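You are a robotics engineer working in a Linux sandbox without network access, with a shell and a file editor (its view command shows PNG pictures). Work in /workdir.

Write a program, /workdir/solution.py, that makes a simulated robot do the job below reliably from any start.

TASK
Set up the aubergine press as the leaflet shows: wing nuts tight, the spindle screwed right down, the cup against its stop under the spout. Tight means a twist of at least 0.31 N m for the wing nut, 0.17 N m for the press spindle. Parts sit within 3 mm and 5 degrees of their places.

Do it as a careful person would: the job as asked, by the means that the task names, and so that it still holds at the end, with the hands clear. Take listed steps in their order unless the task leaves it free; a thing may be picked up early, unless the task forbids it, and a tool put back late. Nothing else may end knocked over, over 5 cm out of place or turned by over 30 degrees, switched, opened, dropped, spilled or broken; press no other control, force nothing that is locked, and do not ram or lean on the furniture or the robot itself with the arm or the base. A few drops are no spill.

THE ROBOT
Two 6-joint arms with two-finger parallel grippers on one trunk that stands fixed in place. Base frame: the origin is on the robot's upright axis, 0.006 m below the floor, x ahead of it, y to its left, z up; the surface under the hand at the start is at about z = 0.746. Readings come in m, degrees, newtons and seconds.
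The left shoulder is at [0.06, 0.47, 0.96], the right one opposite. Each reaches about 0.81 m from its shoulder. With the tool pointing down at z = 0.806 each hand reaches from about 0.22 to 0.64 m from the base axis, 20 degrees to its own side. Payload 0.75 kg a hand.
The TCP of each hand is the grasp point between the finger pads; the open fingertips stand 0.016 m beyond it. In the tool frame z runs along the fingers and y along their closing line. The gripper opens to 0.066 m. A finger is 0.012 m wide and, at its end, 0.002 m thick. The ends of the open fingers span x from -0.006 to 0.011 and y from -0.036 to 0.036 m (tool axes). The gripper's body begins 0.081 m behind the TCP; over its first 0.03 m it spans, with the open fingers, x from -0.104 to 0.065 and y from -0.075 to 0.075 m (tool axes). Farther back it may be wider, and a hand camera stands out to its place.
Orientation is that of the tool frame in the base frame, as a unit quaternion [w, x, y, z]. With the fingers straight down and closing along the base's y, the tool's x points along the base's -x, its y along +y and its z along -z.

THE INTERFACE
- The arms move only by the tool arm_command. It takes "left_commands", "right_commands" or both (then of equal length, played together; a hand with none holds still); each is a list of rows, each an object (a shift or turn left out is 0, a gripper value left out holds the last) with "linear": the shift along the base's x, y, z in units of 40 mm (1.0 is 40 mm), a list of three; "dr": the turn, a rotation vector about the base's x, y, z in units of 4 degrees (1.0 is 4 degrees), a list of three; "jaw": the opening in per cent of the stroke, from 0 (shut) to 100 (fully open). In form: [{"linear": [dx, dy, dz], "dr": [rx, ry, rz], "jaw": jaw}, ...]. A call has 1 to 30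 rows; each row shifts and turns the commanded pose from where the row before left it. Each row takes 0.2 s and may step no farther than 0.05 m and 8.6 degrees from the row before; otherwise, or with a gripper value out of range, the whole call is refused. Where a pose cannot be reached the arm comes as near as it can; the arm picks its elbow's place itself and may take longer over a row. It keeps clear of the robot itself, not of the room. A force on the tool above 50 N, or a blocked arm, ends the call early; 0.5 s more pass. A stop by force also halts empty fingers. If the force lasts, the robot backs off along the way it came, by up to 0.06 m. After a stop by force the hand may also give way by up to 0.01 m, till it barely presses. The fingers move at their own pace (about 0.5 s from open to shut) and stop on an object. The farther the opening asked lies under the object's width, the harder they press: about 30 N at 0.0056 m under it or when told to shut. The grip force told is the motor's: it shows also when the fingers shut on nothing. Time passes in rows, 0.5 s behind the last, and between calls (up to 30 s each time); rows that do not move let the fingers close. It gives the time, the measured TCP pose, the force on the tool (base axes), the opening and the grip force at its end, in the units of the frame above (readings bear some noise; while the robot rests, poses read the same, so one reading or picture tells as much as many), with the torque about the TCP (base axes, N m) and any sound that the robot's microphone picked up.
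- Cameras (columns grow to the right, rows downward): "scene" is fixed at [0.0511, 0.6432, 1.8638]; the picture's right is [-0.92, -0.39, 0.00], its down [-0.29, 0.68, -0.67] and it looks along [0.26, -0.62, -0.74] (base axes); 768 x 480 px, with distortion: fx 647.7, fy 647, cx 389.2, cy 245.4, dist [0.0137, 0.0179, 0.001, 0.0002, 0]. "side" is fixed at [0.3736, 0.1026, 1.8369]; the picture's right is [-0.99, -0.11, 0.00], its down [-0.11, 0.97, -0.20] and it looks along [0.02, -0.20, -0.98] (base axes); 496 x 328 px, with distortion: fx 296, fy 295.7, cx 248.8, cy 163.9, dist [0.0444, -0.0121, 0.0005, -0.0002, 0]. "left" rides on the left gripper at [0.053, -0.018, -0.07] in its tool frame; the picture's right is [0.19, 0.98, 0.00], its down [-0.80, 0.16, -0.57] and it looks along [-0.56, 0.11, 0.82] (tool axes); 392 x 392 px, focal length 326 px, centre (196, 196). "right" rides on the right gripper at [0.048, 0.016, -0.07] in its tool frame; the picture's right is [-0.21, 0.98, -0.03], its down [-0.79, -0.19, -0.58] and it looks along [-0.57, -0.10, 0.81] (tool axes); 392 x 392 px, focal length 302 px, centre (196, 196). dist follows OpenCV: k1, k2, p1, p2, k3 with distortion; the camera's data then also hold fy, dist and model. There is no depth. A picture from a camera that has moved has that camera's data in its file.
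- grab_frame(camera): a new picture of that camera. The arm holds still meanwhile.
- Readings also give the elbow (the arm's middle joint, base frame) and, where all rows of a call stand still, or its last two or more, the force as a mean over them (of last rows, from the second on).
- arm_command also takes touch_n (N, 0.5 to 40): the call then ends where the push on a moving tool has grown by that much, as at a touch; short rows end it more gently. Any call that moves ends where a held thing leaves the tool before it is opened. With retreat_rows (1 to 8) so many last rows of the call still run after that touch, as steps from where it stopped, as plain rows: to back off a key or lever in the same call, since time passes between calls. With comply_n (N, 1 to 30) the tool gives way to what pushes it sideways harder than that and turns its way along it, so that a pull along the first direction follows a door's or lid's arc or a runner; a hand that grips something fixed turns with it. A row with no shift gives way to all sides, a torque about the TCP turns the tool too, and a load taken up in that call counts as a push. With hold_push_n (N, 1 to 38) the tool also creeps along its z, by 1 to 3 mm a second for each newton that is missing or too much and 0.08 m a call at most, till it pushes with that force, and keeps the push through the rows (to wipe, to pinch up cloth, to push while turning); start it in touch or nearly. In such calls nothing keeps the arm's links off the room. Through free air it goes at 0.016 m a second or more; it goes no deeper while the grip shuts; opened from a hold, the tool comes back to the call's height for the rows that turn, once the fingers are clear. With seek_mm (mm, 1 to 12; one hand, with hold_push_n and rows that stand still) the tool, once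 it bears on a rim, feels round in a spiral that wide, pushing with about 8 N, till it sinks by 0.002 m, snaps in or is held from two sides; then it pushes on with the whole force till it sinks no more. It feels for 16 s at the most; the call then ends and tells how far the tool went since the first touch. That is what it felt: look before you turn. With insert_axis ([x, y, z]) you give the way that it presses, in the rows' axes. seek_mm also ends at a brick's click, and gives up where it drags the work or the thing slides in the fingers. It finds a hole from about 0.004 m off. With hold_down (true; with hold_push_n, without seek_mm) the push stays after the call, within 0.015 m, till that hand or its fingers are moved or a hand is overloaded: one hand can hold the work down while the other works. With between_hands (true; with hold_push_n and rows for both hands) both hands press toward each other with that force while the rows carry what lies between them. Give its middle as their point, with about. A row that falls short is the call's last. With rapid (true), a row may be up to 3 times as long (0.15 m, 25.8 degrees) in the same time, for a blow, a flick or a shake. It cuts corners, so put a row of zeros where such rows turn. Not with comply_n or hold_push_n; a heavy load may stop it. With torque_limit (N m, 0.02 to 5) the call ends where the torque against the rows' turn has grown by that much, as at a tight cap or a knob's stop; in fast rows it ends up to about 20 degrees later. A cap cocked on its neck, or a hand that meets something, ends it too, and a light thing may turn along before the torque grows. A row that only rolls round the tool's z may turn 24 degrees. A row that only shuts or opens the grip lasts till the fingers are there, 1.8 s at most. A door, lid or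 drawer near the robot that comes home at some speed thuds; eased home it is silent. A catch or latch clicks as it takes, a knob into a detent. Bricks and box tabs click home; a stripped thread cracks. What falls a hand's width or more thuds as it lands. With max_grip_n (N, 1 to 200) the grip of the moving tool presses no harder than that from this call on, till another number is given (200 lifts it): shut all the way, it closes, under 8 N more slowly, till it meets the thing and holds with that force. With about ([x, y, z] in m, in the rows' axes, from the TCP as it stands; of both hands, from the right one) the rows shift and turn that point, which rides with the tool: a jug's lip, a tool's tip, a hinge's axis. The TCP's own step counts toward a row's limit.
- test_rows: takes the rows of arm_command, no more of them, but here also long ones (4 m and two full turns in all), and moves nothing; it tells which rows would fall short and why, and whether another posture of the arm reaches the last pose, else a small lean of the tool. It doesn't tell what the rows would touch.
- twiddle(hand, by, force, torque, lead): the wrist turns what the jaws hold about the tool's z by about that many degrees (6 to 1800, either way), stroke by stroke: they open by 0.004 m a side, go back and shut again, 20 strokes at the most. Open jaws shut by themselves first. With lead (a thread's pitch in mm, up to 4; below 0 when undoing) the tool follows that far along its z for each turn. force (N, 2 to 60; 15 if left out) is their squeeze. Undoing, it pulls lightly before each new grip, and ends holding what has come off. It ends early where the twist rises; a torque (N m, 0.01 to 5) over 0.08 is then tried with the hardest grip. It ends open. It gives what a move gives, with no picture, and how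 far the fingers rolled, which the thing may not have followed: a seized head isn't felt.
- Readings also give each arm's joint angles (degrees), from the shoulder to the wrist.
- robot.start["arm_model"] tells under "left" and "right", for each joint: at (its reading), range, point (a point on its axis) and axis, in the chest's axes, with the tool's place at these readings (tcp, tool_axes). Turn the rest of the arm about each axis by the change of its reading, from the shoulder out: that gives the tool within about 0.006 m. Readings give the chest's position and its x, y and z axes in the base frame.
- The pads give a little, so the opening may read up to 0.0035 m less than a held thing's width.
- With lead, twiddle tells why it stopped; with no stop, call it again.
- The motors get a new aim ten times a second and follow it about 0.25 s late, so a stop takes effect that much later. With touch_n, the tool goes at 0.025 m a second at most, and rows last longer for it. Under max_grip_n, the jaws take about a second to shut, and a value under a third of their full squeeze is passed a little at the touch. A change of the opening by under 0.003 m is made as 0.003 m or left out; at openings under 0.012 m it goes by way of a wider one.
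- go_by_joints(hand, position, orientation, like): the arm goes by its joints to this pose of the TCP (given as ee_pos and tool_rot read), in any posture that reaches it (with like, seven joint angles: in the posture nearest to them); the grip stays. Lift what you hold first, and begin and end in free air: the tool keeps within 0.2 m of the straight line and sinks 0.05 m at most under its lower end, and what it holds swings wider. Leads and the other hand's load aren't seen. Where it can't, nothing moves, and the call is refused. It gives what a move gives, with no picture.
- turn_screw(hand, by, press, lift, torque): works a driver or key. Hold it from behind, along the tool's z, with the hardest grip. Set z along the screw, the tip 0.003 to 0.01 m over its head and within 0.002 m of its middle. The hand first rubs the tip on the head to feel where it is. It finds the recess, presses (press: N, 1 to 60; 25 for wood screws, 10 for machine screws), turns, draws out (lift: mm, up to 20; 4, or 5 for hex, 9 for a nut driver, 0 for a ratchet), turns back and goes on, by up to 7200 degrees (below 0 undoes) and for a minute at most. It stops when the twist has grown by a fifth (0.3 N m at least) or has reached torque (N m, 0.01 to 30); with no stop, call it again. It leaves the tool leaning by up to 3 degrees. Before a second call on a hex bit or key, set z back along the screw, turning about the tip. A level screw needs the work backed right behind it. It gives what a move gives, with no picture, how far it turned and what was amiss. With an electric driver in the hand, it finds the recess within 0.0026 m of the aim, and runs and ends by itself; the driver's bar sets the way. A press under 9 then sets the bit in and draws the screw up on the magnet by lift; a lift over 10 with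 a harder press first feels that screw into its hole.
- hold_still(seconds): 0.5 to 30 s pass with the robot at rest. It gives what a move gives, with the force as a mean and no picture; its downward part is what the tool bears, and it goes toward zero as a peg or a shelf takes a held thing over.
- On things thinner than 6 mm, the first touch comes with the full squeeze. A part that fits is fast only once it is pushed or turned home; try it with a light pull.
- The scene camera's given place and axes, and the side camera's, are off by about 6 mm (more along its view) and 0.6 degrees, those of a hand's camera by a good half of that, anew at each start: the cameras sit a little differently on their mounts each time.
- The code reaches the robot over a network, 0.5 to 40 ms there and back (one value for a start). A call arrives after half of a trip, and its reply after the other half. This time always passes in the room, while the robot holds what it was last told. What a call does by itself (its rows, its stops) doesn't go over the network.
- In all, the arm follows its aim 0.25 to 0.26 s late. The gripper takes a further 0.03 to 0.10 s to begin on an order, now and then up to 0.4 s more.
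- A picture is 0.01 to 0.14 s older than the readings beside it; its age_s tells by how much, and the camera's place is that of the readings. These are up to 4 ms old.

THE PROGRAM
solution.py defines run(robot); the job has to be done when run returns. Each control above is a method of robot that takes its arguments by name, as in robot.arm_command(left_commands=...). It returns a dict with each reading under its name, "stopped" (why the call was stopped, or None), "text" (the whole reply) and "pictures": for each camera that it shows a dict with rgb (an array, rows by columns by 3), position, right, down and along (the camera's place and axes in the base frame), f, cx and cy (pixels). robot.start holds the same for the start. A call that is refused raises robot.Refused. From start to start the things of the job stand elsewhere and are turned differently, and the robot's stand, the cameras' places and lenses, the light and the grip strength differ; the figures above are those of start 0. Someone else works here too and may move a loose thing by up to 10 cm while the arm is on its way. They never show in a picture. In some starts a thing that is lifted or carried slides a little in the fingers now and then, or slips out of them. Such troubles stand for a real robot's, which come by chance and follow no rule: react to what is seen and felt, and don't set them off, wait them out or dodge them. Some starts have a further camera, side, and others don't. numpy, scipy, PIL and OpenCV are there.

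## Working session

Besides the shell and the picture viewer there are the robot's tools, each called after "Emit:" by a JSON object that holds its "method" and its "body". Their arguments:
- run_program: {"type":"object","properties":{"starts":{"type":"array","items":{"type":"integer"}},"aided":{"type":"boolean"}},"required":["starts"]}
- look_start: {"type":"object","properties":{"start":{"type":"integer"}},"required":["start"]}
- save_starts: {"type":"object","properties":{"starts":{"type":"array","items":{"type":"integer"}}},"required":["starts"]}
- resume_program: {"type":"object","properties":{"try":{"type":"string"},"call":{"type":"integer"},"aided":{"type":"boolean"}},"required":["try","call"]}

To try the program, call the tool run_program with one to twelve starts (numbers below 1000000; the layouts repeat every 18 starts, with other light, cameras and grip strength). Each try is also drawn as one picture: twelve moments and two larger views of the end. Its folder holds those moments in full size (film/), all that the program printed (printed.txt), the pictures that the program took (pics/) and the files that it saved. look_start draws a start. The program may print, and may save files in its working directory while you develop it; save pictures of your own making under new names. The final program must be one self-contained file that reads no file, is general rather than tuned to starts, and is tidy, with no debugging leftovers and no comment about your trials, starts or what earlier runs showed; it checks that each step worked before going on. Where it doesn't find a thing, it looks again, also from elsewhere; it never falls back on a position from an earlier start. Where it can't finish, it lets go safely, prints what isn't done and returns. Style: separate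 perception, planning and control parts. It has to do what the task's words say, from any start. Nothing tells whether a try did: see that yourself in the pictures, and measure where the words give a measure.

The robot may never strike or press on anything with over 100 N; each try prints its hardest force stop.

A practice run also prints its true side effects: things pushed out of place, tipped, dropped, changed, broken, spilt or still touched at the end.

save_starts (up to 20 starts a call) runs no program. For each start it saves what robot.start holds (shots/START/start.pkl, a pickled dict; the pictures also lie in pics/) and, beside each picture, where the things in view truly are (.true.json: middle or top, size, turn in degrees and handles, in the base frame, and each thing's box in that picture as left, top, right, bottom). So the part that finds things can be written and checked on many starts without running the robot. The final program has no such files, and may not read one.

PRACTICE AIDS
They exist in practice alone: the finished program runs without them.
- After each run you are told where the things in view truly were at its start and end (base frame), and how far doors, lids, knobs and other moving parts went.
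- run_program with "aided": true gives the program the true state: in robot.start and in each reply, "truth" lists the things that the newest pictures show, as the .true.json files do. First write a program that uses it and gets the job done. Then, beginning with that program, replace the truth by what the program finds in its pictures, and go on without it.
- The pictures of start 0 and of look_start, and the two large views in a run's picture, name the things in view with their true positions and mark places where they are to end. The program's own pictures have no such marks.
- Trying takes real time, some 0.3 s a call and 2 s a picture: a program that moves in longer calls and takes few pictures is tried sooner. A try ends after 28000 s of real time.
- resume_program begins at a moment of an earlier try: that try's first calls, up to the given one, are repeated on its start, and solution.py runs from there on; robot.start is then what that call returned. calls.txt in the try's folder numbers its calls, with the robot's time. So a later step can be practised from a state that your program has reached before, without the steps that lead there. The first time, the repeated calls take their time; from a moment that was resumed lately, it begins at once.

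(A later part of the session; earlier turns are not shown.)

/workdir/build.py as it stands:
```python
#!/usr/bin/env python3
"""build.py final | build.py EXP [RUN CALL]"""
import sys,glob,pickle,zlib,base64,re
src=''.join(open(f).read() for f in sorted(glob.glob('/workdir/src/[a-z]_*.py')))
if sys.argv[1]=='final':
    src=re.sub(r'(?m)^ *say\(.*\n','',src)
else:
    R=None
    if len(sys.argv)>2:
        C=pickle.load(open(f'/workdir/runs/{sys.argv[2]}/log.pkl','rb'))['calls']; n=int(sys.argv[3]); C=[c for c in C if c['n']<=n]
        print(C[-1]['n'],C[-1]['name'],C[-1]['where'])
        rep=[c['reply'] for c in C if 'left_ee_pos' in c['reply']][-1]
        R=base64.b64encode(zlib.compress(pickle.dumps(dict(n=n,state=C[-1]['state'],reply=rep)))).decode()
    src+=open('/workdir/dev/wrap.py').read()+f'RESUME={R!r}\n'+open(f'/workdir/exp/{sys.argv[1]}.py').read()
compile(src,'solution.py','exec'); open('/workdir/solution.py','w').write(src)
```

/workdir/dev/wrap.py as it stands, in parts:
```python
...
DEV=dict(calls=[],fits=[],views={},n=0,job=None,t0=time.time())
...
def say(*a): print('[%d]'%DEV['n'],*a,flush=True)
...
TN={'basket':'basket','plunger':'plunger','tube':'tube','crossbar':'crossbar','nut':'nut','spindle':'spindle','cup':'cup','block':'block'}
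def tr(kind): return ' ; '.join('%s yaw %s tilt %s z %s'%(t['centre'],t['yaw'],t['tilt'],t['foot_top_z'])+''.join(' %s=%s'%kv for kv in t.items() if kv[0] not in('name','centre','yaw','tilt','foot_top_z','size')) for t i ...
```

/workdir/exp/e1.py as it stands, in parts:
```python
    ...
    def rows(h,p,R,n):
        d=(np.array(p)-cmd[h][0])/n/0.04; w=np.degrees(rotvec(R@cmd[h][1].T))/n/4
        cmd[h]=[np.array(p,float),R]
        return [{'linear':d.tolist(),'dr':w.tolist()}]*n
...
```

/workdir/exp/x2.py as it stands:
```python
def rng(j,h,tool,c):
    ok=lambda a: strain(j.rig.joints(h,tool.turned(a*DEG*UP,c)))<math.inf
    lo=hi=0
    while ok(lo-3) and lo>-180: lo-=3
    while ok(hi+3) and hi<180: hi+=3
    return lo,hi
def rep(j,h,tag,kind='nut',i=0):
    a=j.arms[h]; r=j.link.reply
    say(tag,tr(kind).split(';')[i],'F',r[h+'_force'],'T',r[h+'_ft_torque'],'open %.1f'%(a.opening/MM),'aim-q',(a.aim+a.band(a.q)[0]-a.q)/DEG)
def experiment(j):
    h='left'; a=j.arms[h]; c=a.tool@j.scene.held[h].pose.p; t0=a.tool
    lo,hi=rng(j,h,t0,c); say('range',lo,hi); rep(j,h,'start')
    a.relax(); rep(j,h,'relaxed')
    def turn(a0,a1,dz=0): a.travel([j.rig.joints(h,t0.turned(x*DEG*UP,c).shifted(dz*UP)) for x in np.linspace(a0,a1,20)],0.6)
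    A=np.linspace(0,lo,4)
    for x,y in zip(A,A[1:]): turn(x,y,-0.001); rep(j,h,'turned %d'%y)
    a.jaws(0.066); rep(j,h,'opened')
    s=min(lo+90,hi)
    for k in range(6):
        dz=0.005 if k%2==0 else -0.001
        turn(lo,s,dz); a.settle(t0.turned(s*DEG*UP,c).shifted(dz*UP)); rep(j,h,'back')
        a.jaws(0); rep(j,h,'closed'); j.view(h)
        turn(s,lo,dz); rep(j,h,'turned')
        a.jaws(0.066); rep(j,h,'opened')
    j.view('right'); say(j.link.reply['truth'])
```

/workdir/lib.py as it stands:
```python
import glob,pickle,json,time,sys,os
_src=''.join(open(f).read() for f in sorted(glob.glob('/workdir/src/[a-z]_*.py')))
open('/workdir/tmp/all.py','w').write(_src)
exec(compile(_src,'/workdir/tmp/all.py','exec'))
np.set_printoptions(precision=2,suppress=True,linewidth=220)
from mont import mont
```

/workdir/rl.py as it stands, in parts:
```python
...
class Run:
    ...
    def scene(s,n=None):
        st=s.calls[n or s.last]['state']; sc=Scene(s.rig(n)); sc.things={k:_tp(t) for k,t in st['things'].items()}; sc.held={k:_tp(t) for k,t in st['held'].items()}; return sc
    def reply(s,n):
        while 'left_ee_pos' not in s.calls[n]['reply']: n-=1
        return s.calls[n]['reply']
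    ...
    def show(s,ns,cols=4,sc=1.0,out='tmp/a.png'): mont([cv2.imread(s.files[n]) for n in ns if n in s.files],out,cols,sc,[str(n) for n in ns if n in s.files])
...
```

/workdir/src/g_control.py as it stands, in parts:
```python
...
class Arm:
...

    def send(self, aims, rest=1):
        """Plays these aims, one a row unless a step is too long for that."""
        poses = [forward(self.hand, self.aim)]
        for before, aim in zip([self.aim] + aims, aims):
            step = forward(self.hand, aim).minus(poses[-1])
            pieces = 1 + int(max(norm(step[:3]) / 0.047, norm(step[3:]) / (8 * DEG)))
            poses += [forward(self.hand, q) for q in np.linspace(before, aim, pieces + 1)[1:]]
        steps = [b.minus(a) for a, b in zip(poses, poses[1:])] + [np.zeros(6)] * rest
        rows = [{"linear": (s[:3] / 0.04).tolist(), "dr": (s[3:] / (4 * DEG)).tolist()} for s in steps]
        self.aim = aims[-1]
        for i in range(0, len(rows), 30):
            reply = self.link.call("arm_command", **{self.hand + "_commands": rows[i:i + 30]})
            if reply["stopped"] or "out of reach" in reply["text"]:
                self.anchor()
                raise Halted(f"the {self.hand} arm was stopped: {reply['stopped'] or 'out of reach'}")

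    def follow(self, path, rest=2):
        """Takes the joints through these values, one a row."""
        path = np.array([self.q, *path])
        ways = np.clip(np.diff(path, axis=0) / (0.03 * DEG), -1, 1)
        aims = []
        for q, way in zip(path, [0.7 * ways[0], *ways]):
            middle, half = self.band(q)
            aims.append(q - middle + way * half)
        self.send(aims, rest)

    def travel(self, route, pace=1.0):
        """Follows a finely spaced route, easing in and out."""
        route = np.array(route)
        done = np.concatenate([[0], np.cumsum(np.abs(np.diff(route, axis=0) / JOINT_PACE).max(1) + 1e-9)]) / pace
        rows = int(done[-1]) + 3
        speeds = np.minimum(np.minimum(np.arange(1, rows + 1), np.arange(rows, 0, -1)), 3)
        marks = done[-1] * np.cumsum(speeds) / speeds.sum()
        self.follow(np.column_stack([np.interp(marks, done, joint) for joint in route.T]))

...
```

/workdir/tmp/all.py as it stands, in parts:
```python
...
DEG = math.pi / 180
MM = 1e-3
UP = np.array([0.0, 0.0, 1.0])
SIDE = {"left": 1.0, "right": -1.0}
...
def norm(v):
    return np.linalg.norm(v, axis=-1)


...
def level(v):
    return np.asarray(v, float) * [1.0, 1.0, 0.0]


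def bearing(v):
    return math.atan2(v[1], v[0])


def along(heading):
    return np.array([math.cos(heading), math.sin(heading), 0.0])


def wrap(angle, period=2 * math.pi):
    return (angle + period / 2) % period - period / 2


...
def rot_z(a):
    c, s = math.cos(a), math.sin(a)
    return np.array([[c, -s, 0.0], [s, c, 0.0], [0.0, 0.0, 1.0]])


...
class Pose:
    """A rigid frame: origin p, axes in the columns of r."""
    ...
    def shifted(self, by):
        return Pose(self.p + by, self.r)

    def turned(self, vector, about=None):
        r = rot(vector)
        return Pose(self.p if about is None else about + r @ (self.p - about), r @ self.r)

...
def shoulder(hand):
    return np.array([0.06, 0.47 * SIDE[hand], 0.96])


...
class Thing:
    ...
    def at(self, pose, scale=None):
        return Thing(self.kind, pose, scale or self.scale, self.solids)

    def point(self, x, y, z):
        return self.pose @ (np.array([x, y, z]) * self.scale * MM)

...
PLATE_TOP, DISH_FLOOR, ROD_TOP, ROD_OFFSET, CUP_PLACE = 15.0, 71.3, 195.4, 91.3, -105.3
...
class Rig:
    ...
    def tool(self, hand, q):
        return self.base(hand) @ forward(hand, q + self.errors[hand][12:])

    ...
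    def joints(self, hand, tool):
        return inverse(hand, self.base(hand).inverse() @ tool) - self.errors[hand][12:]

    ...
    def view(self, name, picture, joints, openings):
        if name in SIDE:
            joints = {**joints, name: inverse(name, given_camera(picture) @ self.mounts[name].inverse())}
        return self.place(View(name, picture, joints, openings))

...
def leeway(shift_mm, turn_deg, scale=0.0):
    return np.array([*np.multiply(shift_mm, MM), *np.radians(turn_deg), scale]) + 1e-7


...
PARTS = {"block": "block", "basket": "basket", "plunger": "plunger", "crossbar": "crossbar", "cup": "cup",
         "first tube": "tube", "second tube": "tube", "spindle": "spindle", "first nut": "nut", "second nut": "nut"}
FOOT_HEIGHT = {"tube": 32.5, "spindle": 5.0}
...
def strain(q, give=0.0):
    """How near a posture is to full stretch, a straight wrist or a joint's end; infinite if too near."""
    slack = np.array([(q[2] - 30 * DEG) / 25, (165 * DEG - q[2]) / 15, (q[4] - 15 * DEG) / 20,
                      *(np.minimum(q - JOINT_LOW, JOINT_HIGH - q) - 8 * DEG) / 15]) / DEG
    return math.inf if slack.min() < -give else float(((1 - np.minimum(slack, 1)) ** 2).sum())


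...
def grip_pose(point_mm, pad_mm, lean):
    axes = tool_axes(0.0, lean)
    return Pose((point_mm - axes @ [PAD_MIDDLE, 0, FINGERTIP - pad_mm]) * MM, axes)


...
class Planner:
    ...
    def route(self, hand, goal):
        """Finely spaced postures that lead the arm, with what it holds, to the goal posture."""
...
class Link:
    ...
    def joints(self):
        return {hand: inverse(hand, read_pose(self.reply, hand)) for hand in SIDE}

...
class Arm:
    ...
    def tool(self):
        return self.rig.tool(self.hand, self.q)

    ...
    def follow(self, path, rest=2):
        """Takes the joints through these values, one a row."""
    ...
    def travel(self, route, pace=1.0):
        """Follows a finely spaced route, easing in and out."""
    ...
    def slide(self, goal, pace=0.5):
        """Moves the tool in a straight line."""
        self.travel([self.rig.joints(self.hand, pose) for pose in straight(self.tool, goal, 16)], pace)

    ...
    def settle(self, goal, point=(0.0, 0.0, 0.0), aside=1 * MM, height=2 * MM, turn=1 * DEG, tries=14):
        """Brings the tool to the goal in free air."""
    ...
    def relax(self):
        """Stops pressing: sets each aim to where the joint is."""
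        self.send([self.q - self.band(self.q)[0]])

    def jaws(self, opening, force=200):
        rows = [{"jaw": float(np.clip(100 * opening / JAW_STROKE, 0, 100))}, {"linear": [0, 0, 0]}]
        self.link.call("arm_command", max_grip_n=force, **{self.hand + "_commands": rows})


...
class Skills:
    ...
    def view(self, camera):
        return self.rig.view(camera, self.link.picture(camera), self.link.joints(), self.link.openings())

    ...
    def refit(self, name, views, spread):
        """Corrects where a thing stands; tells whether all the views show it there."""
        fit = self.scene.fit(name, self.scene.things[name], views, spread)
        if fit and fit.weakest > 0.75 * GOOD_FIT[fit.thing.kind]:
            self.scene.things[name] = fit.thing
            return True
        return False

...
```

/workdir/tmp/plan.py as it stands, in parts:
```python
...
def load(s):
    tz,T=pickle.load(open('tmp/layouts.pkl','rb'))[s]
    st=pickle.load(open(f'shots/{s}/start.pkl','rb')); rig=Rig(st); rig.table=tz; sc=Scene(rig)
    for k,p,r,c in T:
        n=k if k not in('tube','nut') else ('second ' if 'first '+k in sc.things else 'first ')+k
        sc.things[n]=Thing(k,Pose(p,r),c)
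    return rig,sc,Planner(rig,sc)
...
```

View /workdir/tmp/a.png

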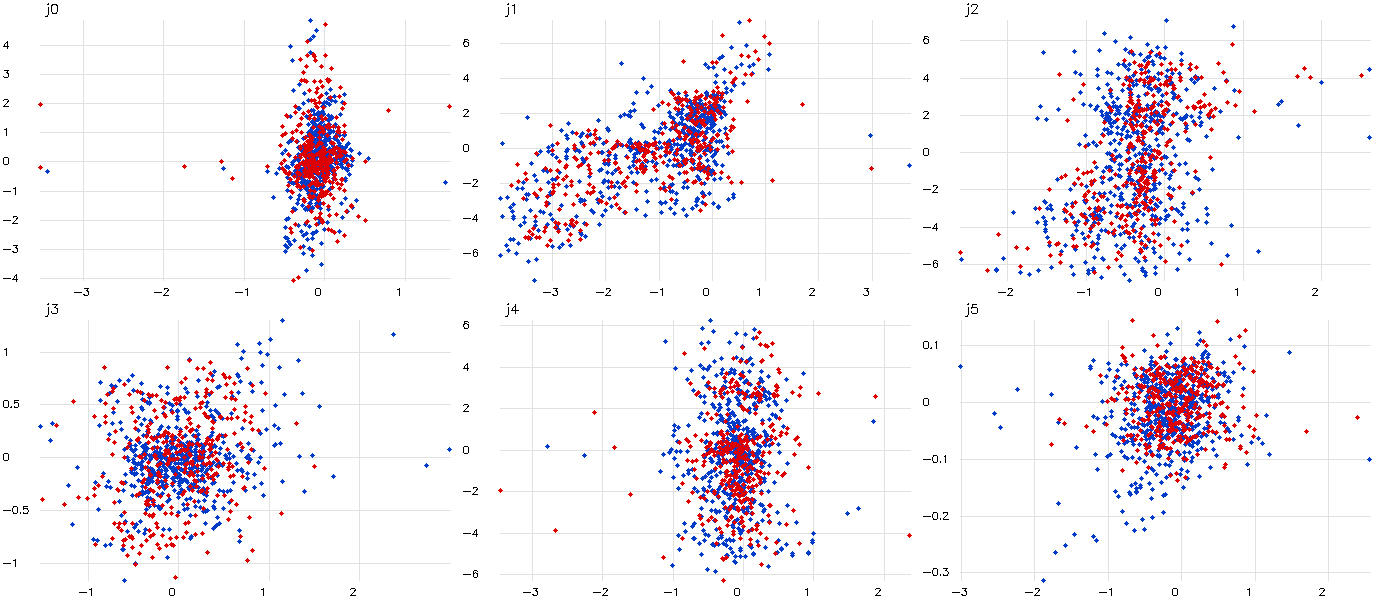

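```bash
cd /workdir && python3 - <<'E'
s=open('exp/x2.py').read()
open('dev/wrap.py','a').write(s[:s.index('def experiment')])
E
cat > exp/x3.py <<'E'
def experiment(j):
    h='left'; a=j.arms[h]; nut=j.scene.held[h]; c=a.tool@nut.pose.p; t0=a.tool; s=nut.scale
    press=j.scene.things['press']; rod=press.point(0,ROD_OFFSET,ROD_TOP); say('c',c/MM,'rod',rod/MM)
    a.relax()
    a.travel([j.rig.joints(h,t0.turned(x*DEG*UP,c).shifted(-0.001*UP)) for x in np.linspace(0,-45,20)],0.6)
    yaw=(a.tool@nut.pose).yaw; rep(j,h,'turned yaw %.0f'%(yaw/DEG))
    a.relax(); a.jaws(0.036); j.scene.held.clear()
    a.slide(a.tool.shifted(0.028*UP)); a.jaws(0.0,10); rep(j,h,'lifted')
    P=np.array([3.25,0,11])*MM
    def pose(ang,z): return Pose(c+17*MM*s*along(ang)+z*UP-t0.r@P,t0.r)
    a0=yaw+90*DEG
    a.slide(pose(a0,0.036)); a.settle(pose(a0,0.036),P); a.slide(pose(a0,0.016),0.3); a.settle(pose(a0,0.015),P); rep(j,h,'in')
    z=lambda x: 0.015+max(x,-2200)/360*1.2*MM
    x=0
    while x>-2700:
        step=180 if x>-1600 else 30
        a.follow([j.rig.joints(h,pose(a0+y*DEG,z(y))) for y in np.arange(x-15,x-step-1,-15)],2); x-=step
        d=a.tool@P-c; m=rot_z(-(a0+x*DEG))@(a.tool@P-pose(a0+x*DEG,z(x))@P)/MM
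        rep(j,h,'x %d ang %.0f real %.0f miss %s'%(x,wrap(a0+x*DEG)/DEG,bearing(d)/DEG,m))
        if x%360==0 or step==30: j.view(h)
        if np.hypot(m[0],m[1])>16: break
E
python3 build.py x3 008_start1 396
```

```text
396 arm_command experiment>bring>insert>lower>nudge
```

Emit:
{"method": "resume_program", "body": {"try": "008_start1", "call": 396, "aided": true}}

```text
start 1: the program crashed; ended at 831 s after 25 calls; force stops 1, the hardest at 50 N; side effects: the hand isn't clear of press nut; picture: runs/010_start1/film.png
truly, at the start (base frame, m): press basket middle [0.434, 0.27, 0.787], turned -88.0 degrees; wooden plunger middle [0.599, 0.257, 0.771], turned -132.0 degrees; spacer tube middle [0.595, -0.256, 0.854], turned -71.0 degrees; spacer tube middle [0.608, -0.285, 0.854], turned -45.0 degrees; crossbar middle [0.411, -0.335, 0.758], turned -99.0 degrees; drip cup middle [0.698, 0.388, 0.768], turned -85.0 degrees; wing nut middle [0.534, 0.389, 0.76], turned -93.0 degrees; wing nut middle [0.414, 0.369, 0.76], turned -86.0 degrees; press spindle middle [0.558, -0.359, 0.799], turned -144.0 degrees
truly, at the end (base frame, m): press basket middle [0.553, 0.023, 0.856], turned -156.0 degrees; wooden plunger middle [0.554, 0.022, 0.889], turned 171.0 degrees; spacer tube middle [0.549, 0.108, 0.838], turned 27.0 degrees; spacer tube middle [0.554, -0.062, 0.838], turned 34.0 degrees; crossbar middle [0.551, 0.023, 0.921], turned -89.0 degrees; drip cup middle [0.698, 0.388, 0.768], turned -85.0 degrees; wing nut middle [0.549, 0.109, 0.941], turned 87.0 degrees; press spindle middle [0.558, -0.359, 0.799], turned -144.0 degrees; press leaflet middle [0.878, -0.083, 0.89], turned -91.0 degrees
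63 -0.72 -0.09  0.3   0.14]
[411] x -540 ang -163 real -179 miss [-11.26  -1.33   5.94] [0.549, 0.109, 0.942] yaw -172.0 tilt 0 z [0.931, 0.953] F [30.6, -19.4, 2.5] T [0.17, 0.09, 0.07] open 0.0 aim-q [ 0.58 -1.18  1.1   0.85  0.71 -0.11]
[412] x -720 ang 17 real 22 miss [1.69 1.42 1.39] [0.549, 0.109, 0.942] yaw 176.0 tilt 0 z [0.931, 0.953] F [-21.8, 15.9, -5.1] T [-0.2, -0.17, -0.02] open 0.0 aim-q [ 0.38  1.26 -0.17 -0.21 -0.1   0.33]
[414] x -900 ang -163 real 174 miss [-6.51 -3.92  3.3 ] [0.549, 0.109, 0.942] yaw 24.0 tilt 0 z [0.931, 0.952] F [22.0, -14.9, 3.1] T [0.28, 0.1, 0.06] open 0.0 aim-q [ 0.48 -0.9   0.38  0.4   0.05  0.11]
[415] x -1080 ang 17 real 19 miss [1.66 0.51 0.91] [0.549, 0.109, 0.941] yaw -8.0 tilt 0 z [0.931, 0.952] F [-21.4, 16.0, -5.1] T [-0.25, -0.2, -0.04] open 0.0 aim-q [ 0.21  1.08  0.06  0.17 -0.12 -0.16]
[417] x -1260 ang -163 real 171 miss [-7.27 -4.21  3.42] [0.549, 0.109, 0.941] yaw -163.0 tilt 0 z [0.93, 0.952] F [22.3, -13.8, 4.0] T [0.23, 0.09, 0.03] open 0.0 aim-q [ 0.49 -0.8   0.17  0.63  0.33 -0.06]
[418] x -1440 ang 17 real 21 miss [0.43 1.15 0.91] [0.549, 0.109, 0.941] yaw 171.0 tilt 0 z [0.93, 0.952] F [-20.5, 15.7, -3.3] T [-0.23, -0.23, -0.03] open 0.0 aim-q [ 0.17  1.75 -1.23  0.12  0.76 -0.05]
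[420] STOPPED stopped in row 12 (left hand): the force on the tool passed its limit at 50 N (the readings are from after the stop); the commanded pose is now the measured one experiment>follow
[421] real time 52 s, cpu 0 s
Traceback (most recent call last):
  File "solution.py", line 1656, in run
    try: experiment(j)
         ~~~~~~~~~~^^^
  File "solution.py", line 1688, in experiment
    a.follow([j.rig.joints(h,pose(a0+y*DEG,z(y))) for y in np.arange(x-15,x-step-1,-15)],2); x-=step
    ~~~~~~~~^^^^^^^^^^^^^^^^^^^^^^^^^^^^^^^^^^^^^^^^^^^^^^^^^^^^^^^^^^^^^^^^^^^^^^^^^^^^^^^
  File "solution.py", line 1319, in follow
    self.send(aims, rest)
    ~~~~~~~~~^^^^^^^^^^^^
  File "solution.py", line 1309, in send
    raise Halted(f"the {self.hand} arm was stopped: {reply['stopped'] or 'out of reach'}")
<run_path>.Halted: the left arm was stopped: stopped in row 12 (left hand): the force on the tool passed its limit at 50 N (the readings are from after the stop); the commanded pose is now the measured one
```

```bash
cd /workdir && cut -c1-260 runs/010_start1/printed.txt | head -20; python3 - <<'E'
from rl import *
R=Run('010_start1'); R.show(sorted(R.files))
E
```

```text
[396] c [551.84 110.48 932.33] rod [550.95 109.25 932.94]
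[398] turned yaw -73 [0.549, 0.109, 0.943] yaw 112.0 tilt 0 z [0.932, 0.954] F [10.4, -6.9, 10.6] T [0.38, 0.27, -0.06] open 16.0 aim-q [-0.23  0.97  0.28  0.31 -0.31 -0.42]
[402] lifted [0.549, 0.109, 0.943] yaw 112.0 tilt 0 z [0.932, 0.954] F [-4.4, 2.3, 1.1] T [0.18, 0.09, -0.02] open 0.0 aim-q [ 0.03  0.73  0.48  0.   -0.5  -0.07]
[407] in [0.549, 0.109, 0.943] yaw 112.0 tilt 0 z [0.932, 0.954] F [8.6, -6.4, -4.6] T [-0.1, -0.11, 0.0] open 0.0 aim-q [ 0.19 -1.31 -0.02 -0.06  0.02 -0.04]
[408] x -180 ang -163 real 171 miss [-8.24 -3.8   4.22] [0.549, 0.109, 0.943] yaw 10.0 tilt 0 z [0.932, 0.953] F [20.0, -10.6, 1.9] T [-0.06, -0.35, -0.01] open 0.0 aim-q [ 0.51 -0.84  0.33  0.74  0.42 -0.18]
[409] x -360 ang 17 real 22 miss [1.28 1.63 2.3 ] [0.549, 0.109, 0.943] yaw -3.0 tilt 0 z [0.932, 0.953] F [-21.1, 16.4, -3.8] T [-0.23, -0.21, -0.02] open 0.0 aim-q [ 0.33  1.63 -0.72 -0.09  0.3   0.14]
[411] x -540 ang -163 real -179 miss [-11.26  -1.33   5.94] [0.549, 0.109, 0.942] yaw -172.0 tilt 0 z [0.931, 0.953] F [30.6, -19.4, 2.5] T [0.17, 0.09, 0.07] open 0.0 aim-q [ 0.58 -1.18  1.1   0.85  0.71 -0.11]
[412] x -720 ang 17 real 22 miss [1.69 1.42 1.39] [0.549, 0.109, 0.942] yaw 176.0 tilt 0 z [0.931, 0.953] F [-21.8, 15.9, -5.1] T [-0.2, -0.17, -0.02] open 0.0 aim-q [ 0.38  1.26 -0.17 -0.21 -0.1   0.33]
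[414] x -900 ang -163 real 174 miss [-6.51 -3.92  3.3 ] [0.549, 0.109, 0.942] yaw 24.0 tilt 0 z [0.931, 0.952] F [22.0, -14.9, 3.1] T [0.28, 0.1, 0.06] open 0.0 aim-q [ 0.48 -0.9   0.38  0.4   0.05  0.11]
[415] x -1080 ang 17 real 19 miss [1.66 0.51 0.91] [0.549, 0.109, 0.941] yaw -8.0 tilt 0 z [0.931, 0.952] F [-21.4, 16.0, -5.1] T [-0.25, -0.2, -0.04] open 0.0 aim-q [ 0.21  1.08  0.06  0.17 -0.12 -0.16]
[417] x -1260 ang -163 real 171 miss [-7.27 -4.21  3.42] [0.549, 0.109, 0.941] yaw -163.0 tilt 0 z [0.93, 0.952] F [22.3, -13.8, 4.0] T [0.23, 0.09, 0.03] open 0.0 aim-q [ 0.49 -0.8   0.17  0.63  0.33 -0.06]
[418] x -1440 ang 17 real 21 miss [0.43 1.15 0.91] [0.549, 0.109, 0.941] yaw 171.0 tilt 0 z [0.93, 0.952] F [-20.5, 15.7, -3.3] T [-0.23, -0.23, -0.03] open 0.0 aim-q [ 0.17  1.75 -1.23  0.12  0.76 -0.05]
[420] STOPPED stopped in row 12 (left hand): the force on the tool passed its limit at 50 N (the readings are from after the stop); the commanded pose is now the measured one experiment>follow
[421] real time 52 s, cpu 0 s
Traceback (most recent call last):
  File "solution.py", line 1656, in run
```

View /workdir/tmp/a.png

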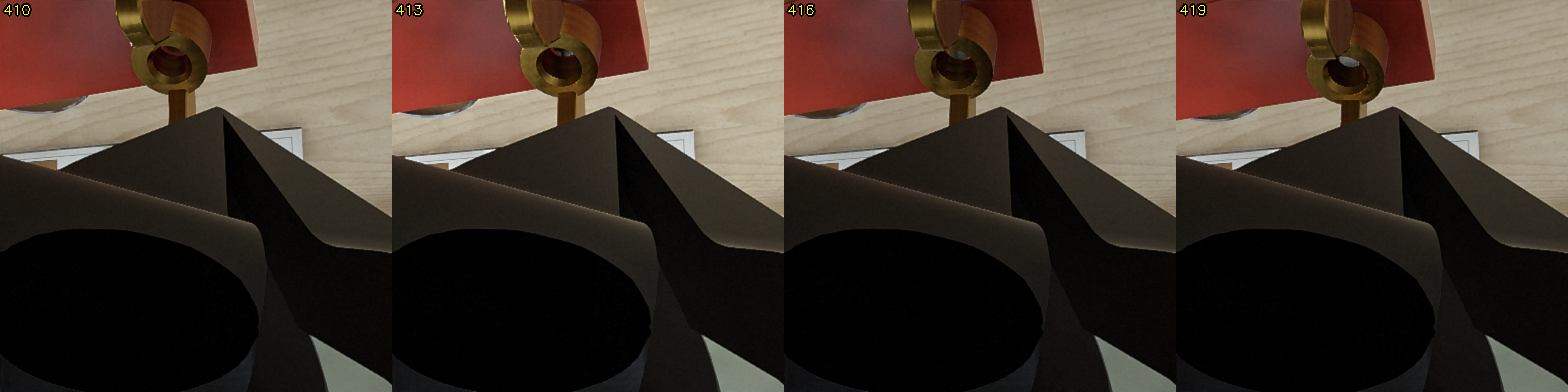

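```bash
cd /workdir && cat > tmp/t.py <<'E'
import sys; sys.path[:0]=['/workdir','/workdir/tmp']
from plan import *
for s in range(18):
    rig,sc,pl=load(s); P=sc.things['press']; out='%2d '%s
    for nm,pt,pad in(('L',(0,ROD_OFFSET,196),3),('R',(0,-ROD_OFFSET,196),3),('S',(0,0,187+87),10),('s',(0,0,165+87),10)):
        c=P.point(*pt); h=min(SIDE,key=lambda h:norm(c-shoulder(h))); out+=' | %s %s %.2f:'%(nm,h[0],norm(level(c-shoulder(h))))
        for lean in (10,20,30,40,50,60):
            ok=[strain(rig.joints(h,Pose(c,rot_z(bearing(c-shoulder(h))+a*DEG))@grip_pose(np.zeros(3),pad,lean*DEG)))<math.inf for a in range(-120,121,3)]
            runs=[len(list(g)) for k,g in itertools.groupby(ok) if k]
            out+=' %3d'%(3*max(runs,default=1)-3)
    print(out)
E
python3 tmp/t.py
```

```text
 0  | L r 0.63:   0  60 108 126 132  54 | R r 0.50: 240 240 240 234  99  99 | S r 0.56:  78 138 150 162 162  72 | s r 0.56: 126 150 162 168 168  75
 1  | L l 0.61:   0 114 132 144  66  60 | R r 0.64:   0   0  90 114 120  48 | S l 0.66:   0   0   0  66  90  48 | s l 0.66:   0   0   0  78  96  45
 2  | L l 0.63:   0  48 102 120 132  51 | R r 0.65:   0   0  78 102 120  48 | S l 0.69:   0   0   0   0  60  84 | s l 0.69:   0   0   0  24  72  90
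 3  | L l 0.68:   0   0   0  72  90  39 | R r 0.57: 180 180 174 174  75  75 | S r 0.63:   0   0  72 102 120  54 | s r 0.63:   0   0  84 108 126  54
 4  | L r 0.70:   0   0   0  42  72  33 | R r 0.58: 144 162 168 168  72  72 | S r 0.64:   0   0  54  96 114  51 | s r 0.64:   0   0  72 102 114  51
 5  | L l 0.65:   0   0  78 108 120  48 | R r 0.60:  60 126 144 150  69  66 | S r 0.66:   0   0   0  66  96 108 | s r 0.66:   0   0   6  78 102  48
 6  | L l 0.63:   0  54 102 120 132  51 | R r 0.62:   0  90 120 132  63  57 | S r 0.68:   0   0   0  48  78  96 | s r 0.68:   0   0   0  60  84  45
 7  | L r 0.68:   0   0  18  78  96  39 | R r 0.56: 228 204 192 186  78  81 | S r 0.62:   0  36 102 120 132  57 | s r 0.62:   0  60 108 126 138  57
 8  | L l 0.67:   0   0  42  84 102  39 | R r 0.58: 162 168 168 168  72  72 | S r 0.63:   0   0  72 102 120  51 | s r 0.63:   0   0  84 108 120  54
 9  | L r 0.66:   0   0  66  96 108  45 | R r 0.53: 240 234 216 204  87  90 | S r 0.59:   0  84 120 132 144  63 | s r 0.59:   0 102 132 144 150  63
10  | L l 0.65:   0   0  84 108 120  48 | R r 0.64:   0  42  96 120 126  51 | S r 0.70:   0   0   0   0  66  84 | s r 0.70:   0   0   0  30  72  39
11  | L l 0.67:   0   0  48  84 102  45 | R r 0.60:  30 120 138 144  66  66 | S r 0.65:   0   0  18  78 102  48 | s r 0.65:   0   0  42  90 108  45
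12  | L l 0.68:   0   0  24  78  96  42 | R r 0.59: 108 144 156 156  69  69 | S r 0.65:   0   0  48  90 108  51 | s r 0.65:   0   0  60  96 114  48
13  | L l 0.65:   0   0  78 108 120  48 | R r 0.60:  54 126 144 150  69  66 | S r 0.66:   0   0   0  72  96  48 | s r 0.66:   0   0  18  78 102  48
14  | L l 0.65:   0   0  90 108 120  48 | R r 0.60:  48 126 144 150  63  63 | S r 0.66:   0   0   0  72  96  45 | s r 0.66:   0   0  30  84 102  45
15  | L l 0.69:   0   0   0  66  90  36 | R r 0.58: 138 156 162 168  72  72 | S r 0.64:   0   0  60  96 114  51 | s r 0.64:   0   0  72 102 114  51
16  | L l 0.68:   0   0  24  78  96  42 | R r 0.58: 138 156 162 168  72  72 | S r 0.64:   0   0  54  90 108  51 | s r 0.64:   0   0  72 102 114  51
17  | L l 0.65:   0   0  90 114 120  48 | R r 0.62:   0  84 120 132  63  57 | S r 0.68:   0   0   0  42  78  96 | s r 0.68:   0   0   0  54  84  39
```

```bash
cd /workdir && python3 - <<'E'
import re
s=open('src/g_control.py').read()
s=s.replace('''    def send(self, aims, rest=1):''','''    def send(self, aims, rest=1, **limits):''')
s=s.replace('''**{self.hand + "_commands": rows[i:i + 30]})
            if''','''**{self.hand + "_commands": rows[i:i + 30]}, **limits)
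            if''')
s=s.replace('def follow(self, path, rest=2):','def follow(self, path, rest=2, **limits):').replace('self.send(aims, rest)','self.send(aims, rest, **limits)')
s=s.replace('def travel(self, route, pace=1.0):','def travel(self, route, pace=1.0, **limits):').replace('for joint in route.T]))','for joint in route.T]), **limits)')
open('src/g_control.py','w').write(s)
E
cat > exp/x4.py <<'E'
def experiment(j):
    h='left'; a=j.arms[h]; nut=j.scene.held.pop(h); c=a.tool@nut.pose.p; t0=a.tool; s=nut.scale; T=j.scene.things; N='first nut'
    lean=math.pi-t0.tilt; say('lean',lean/DEG)
    a.relax()
    def swing(by,c,dz=0,pace=1.0,**k):
        t=a.tool; a.travel([j.rig.joints(h,t.turned(x*by*UP,c).shifted(x*dz*UP)) for x in np.linspace(0,1,20)],pace,**k)
    swing(-55*DEG,c); a.relax()
    p=a.tool@nut.pose; T[N]=nut.at(Pose(p.p,rot_z(p.yaw))); a.jaws(0.066)
    head=lambda: bearing(a.tool.r[:,2])
    hi=head()+90*DEG; z0=T[N].pose.p[2]; done=0; stops=0
    for k in range(30):
        off=wrap(T[N].pose.yaw-hi,math.pi/2); start=hi+off; tips=abs(wrap(T[N].pose.yaw-start,math.pi))>0.7
        g=lambda: Pose(T[N].pose.p,rot_z(start))@grip_pose(np.array([0,0,14.5 if tips else 8])*s,5 if tips else 3,lean)
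        by=wrap(start-head()); e=g().turned(-by*UP,T[N].pose.p)
        a.travel([j.rig.joints(h,e.turned(x*by*UP,T[N].pose.p)) for x in np.linspace(0,1,20)],1.3)
        ok=j.refit(N,[j.view(h)],leeway((1,1,1),(0,0,8)))
        a.settle(g(),aside=1.2*MM,height=1.5*MM,turn=1.5*DEG,tries=6)
        a.jaws(0); rep(j,h,'%d closed %s %s yaw %.0f'%(k,ok,T[N].pose.p/MM,T[N].pose.yaw/DEG)); h0=head()
        zt=[t for t in DEV['truth']['now'] if 'nut' in t['name']][0]['foot_top_z'][0]
        try:
            if k<17: swing(-90*DEG,T[N].pose.p,-0.3*MM,torque_limit=0.35)
            else:
                for i in range(9):
                    swing(-10*DEG,T[N].pose.p,0,0.5,torque_limit=0.35); rep(j,h,'   step %.1f Tz %.2f'%(wrap(head()-h0)/DEG,a.tool.r[:,2]@j.link.reply[h+'_ft_torque']))
        except Halted as e: stops+=1
        d=wrap(head()-h0); rep(j,h,'turned %.1f'%(d/DEG))
        T[N]=T[N].at(T[N].pose.turned(d*UP).shifted(d/2/math.pi*1.2*MM*UP))
        a.relax(); a.jaws(0.066)
        if stops>2: break
E
python3 build.py x4 008_start1 396
```

```text
396 arm_command experiment>bring>insert>lower>nudge
```

Emit:
{"method": "resume_program", "body": {"try": "008_start1", "call": 396, "aided": true}}

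```text
start 1: the program ran to its end; ended at 1375 s after 288 calls; force stops 0; side effects: none; picture: runs/011_start1/film.png
truly, at the start (base frame, m): press basket middle [0.434, 0.27, 0.787], turned -88.0 degrees; wooden plunger middle [0.599, 0.257, 0.771], turned -132.0 degrees; spacer tube middle [0.595, -0.256, 0.854], turned -71.0 degrees; spacer tube middle [0.608, -0.285, 0.854], turned -45.0 degrees; crossbar middle [0.411, -0.335, 0.758], turned -99.0 degrees; drip cup middle [0.698, 0.388, 0.768], turned -85.0 degrees; wing nut middle [0.534, 0.389, 0.76], turned -93.0 degrees; wing nut middle [0.414, 0.369, 0.76], turned -86.0 degrees; press spindle middle [0.558, -0.359, 0.799], turned -144.0 degrees
truly, at the end (base frame, m): press basket middle [0.553, 0.023, 0.856], turned -156.0 degrees; wooden plunger middle [0.554, 0.022, 0.889], turned 171.0 degrees; spacer tube middle [0.549, 0.108, 0.838], turned 27.0 degrees; spacer tube middle [0.554, -0.062, 0.838], turned 34.0 degrees; crossbar middle [0.551, 0.023, 0.921], turned -89.0 degrees; drip cup middle [0.698, 0.388, 0.768], turned -85.0 degrees; wing nut middle [0.549, 0.109, 0.937], turned -61.0 degrees; press spindle middle [0.558, -0.359, 0.799], turned -144.0 degrees; press leaflet middle [0.878, -0.083, 0.89], turned -91.0 degrees
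947] F [26.0, -26.0, 4.1] T [0.09, 0.13, 0.37] open 41.4 aim-q [-0.12 -1.6   1.17  0.04 -0.86 -1.02]
[664]    step -19.0 Tz -0.25 [0.549, 0.109, 0.937] yaw -62.0 tilt 0 z [0.926, 0.947] F [23.8, -23.8, 3.0] T [0.2, 0.11, 0.34] open 40.3 aim-q [-0.1  -1.72  1.28  0.16 -0.71 -0.93]
[665] STOPPED stopped in row 4 (left hand): the held thing left the tool; the commanded pose is now the measured one experiment>swing>travel>follow
[666] turned -19.1 [0.549, 0.109, 0.937] yaw 7.0 tilt 0 z [0.926, 0.948] F [-5.0, 4.0, -3.4] T [0.07, -0.09, 0.02] open 0.0 aim-q [-0.03 -0.17  0.93  0.24 -0.81  0.03]
[670]   fit#28 nut  [670] q0.33 n132 d [ 0.11 -0.08  0.18] [0.   0.   7.33]
[673] 28 closed False [550.13 108.87 925.86] yaw 107 [0.549, 0.109, 0.937] yaw -2.0 tilt 0 z [0.926, 0.947] F [-22.9, 21.4, 0.1] T [-0.33, -0.11, -0.11] open 14.8 aim-q [ 0.07  0.69  1.05  0.1  -1.04  0.17]
[674]    step -9.8 Tz -0.05 [0.549, 0.109, 0.937] yaw -12.0 tilt 0 z [0.926, 0.947] F [5.2, -4.7, 0.3] T [-0.11, -0.26, 0.0] open 14.8 aim-q [-0.13 -1.26  0.46  0.13 -0.3   0.02]
[675]    step -19.7 Tz 0.02 [0.549, 0.109, 0.937] yaw -23.0 tilt 0 z [0.926, 0.947] F [22.6, -21.7, 3.0] T [0.39, 0.13, 0.12] open 14.8 aim-q [-0.08 -1.58  1.14 -0.13 -0.87  0.5 ]
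[676]    step -29.2 Tz -0.02 [0.549, 0.109, 0.937] yaw -33.0 tilt 0 z [0.926, 0.947] F [22.8, -19.8, 2.5] T [0.25, 0.21, 0.1] open 14.8 aim-q [-0.2  -1.41  0.79  0.19 -0.59  0.09]
[677]    step -38.5 Tz -0.07 [0.549, 0.109, 0.937] yaw -43.0 tilt 0 z [0.926, 0.947] F [6.8, -5.8, 0.4] T [-0.16, -0.07, 0.03] open 14.8 aim-q [-0.2  -1.62  1.21  0.24 -1.04 -0.14]
[678]    step -48.1 Tz -0.19 [0.549, 0.109, 0.937] yaw -53.0 tilt 0 z [0.926, 0.947] F [-0.5, -0.5, -2.6] T [-0.25, -0.32, 0.18] open 14.8 aim-q [-0.18 -1.48  0.92  0.26 -0.72 -0.59]
[679]    step -58.0 Tz -0.33 [0.549, 0.109, 0.937] yaw -59.0 tilt 0 z [0.926, 0.947] F [-22.2, 15.2, -4.8] T [-0.16, -0.28, 0.37] open 14.8 aim-q [-0.16  0.19  0.33  0.2  -0.64 -1.34]
[680]    step -67.4 Tz 0.06 [0.549, 0.109, 0.937] yaw -61.0 tilt 0 z [0.926, 0.947] F [-23.4, 16.0, -0.3] T [0.14, -0.48, 0.09] open 14.1 aim-q [-0.34  0.7   0.98  0.55 -1.14  0.09]
[681] STOPPED stopped in row 4 (left hand): the held thing left the tool; the commanded pose is now the measured one experiment>swing>travel>follow
[682] turned -70.1 [0.549, 0.109, 0.937] yaw -61.0 tilt 0 z [0.926, 0.947] F [-14.7, 8.4, -5.7] T [-0.07, -0.29, 0.05] open 0.0 aim-q [-0.01 -0.02  0.81 -0.04 -0.8   0.34]
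[684] real time 791 s, cpu 3 s
```

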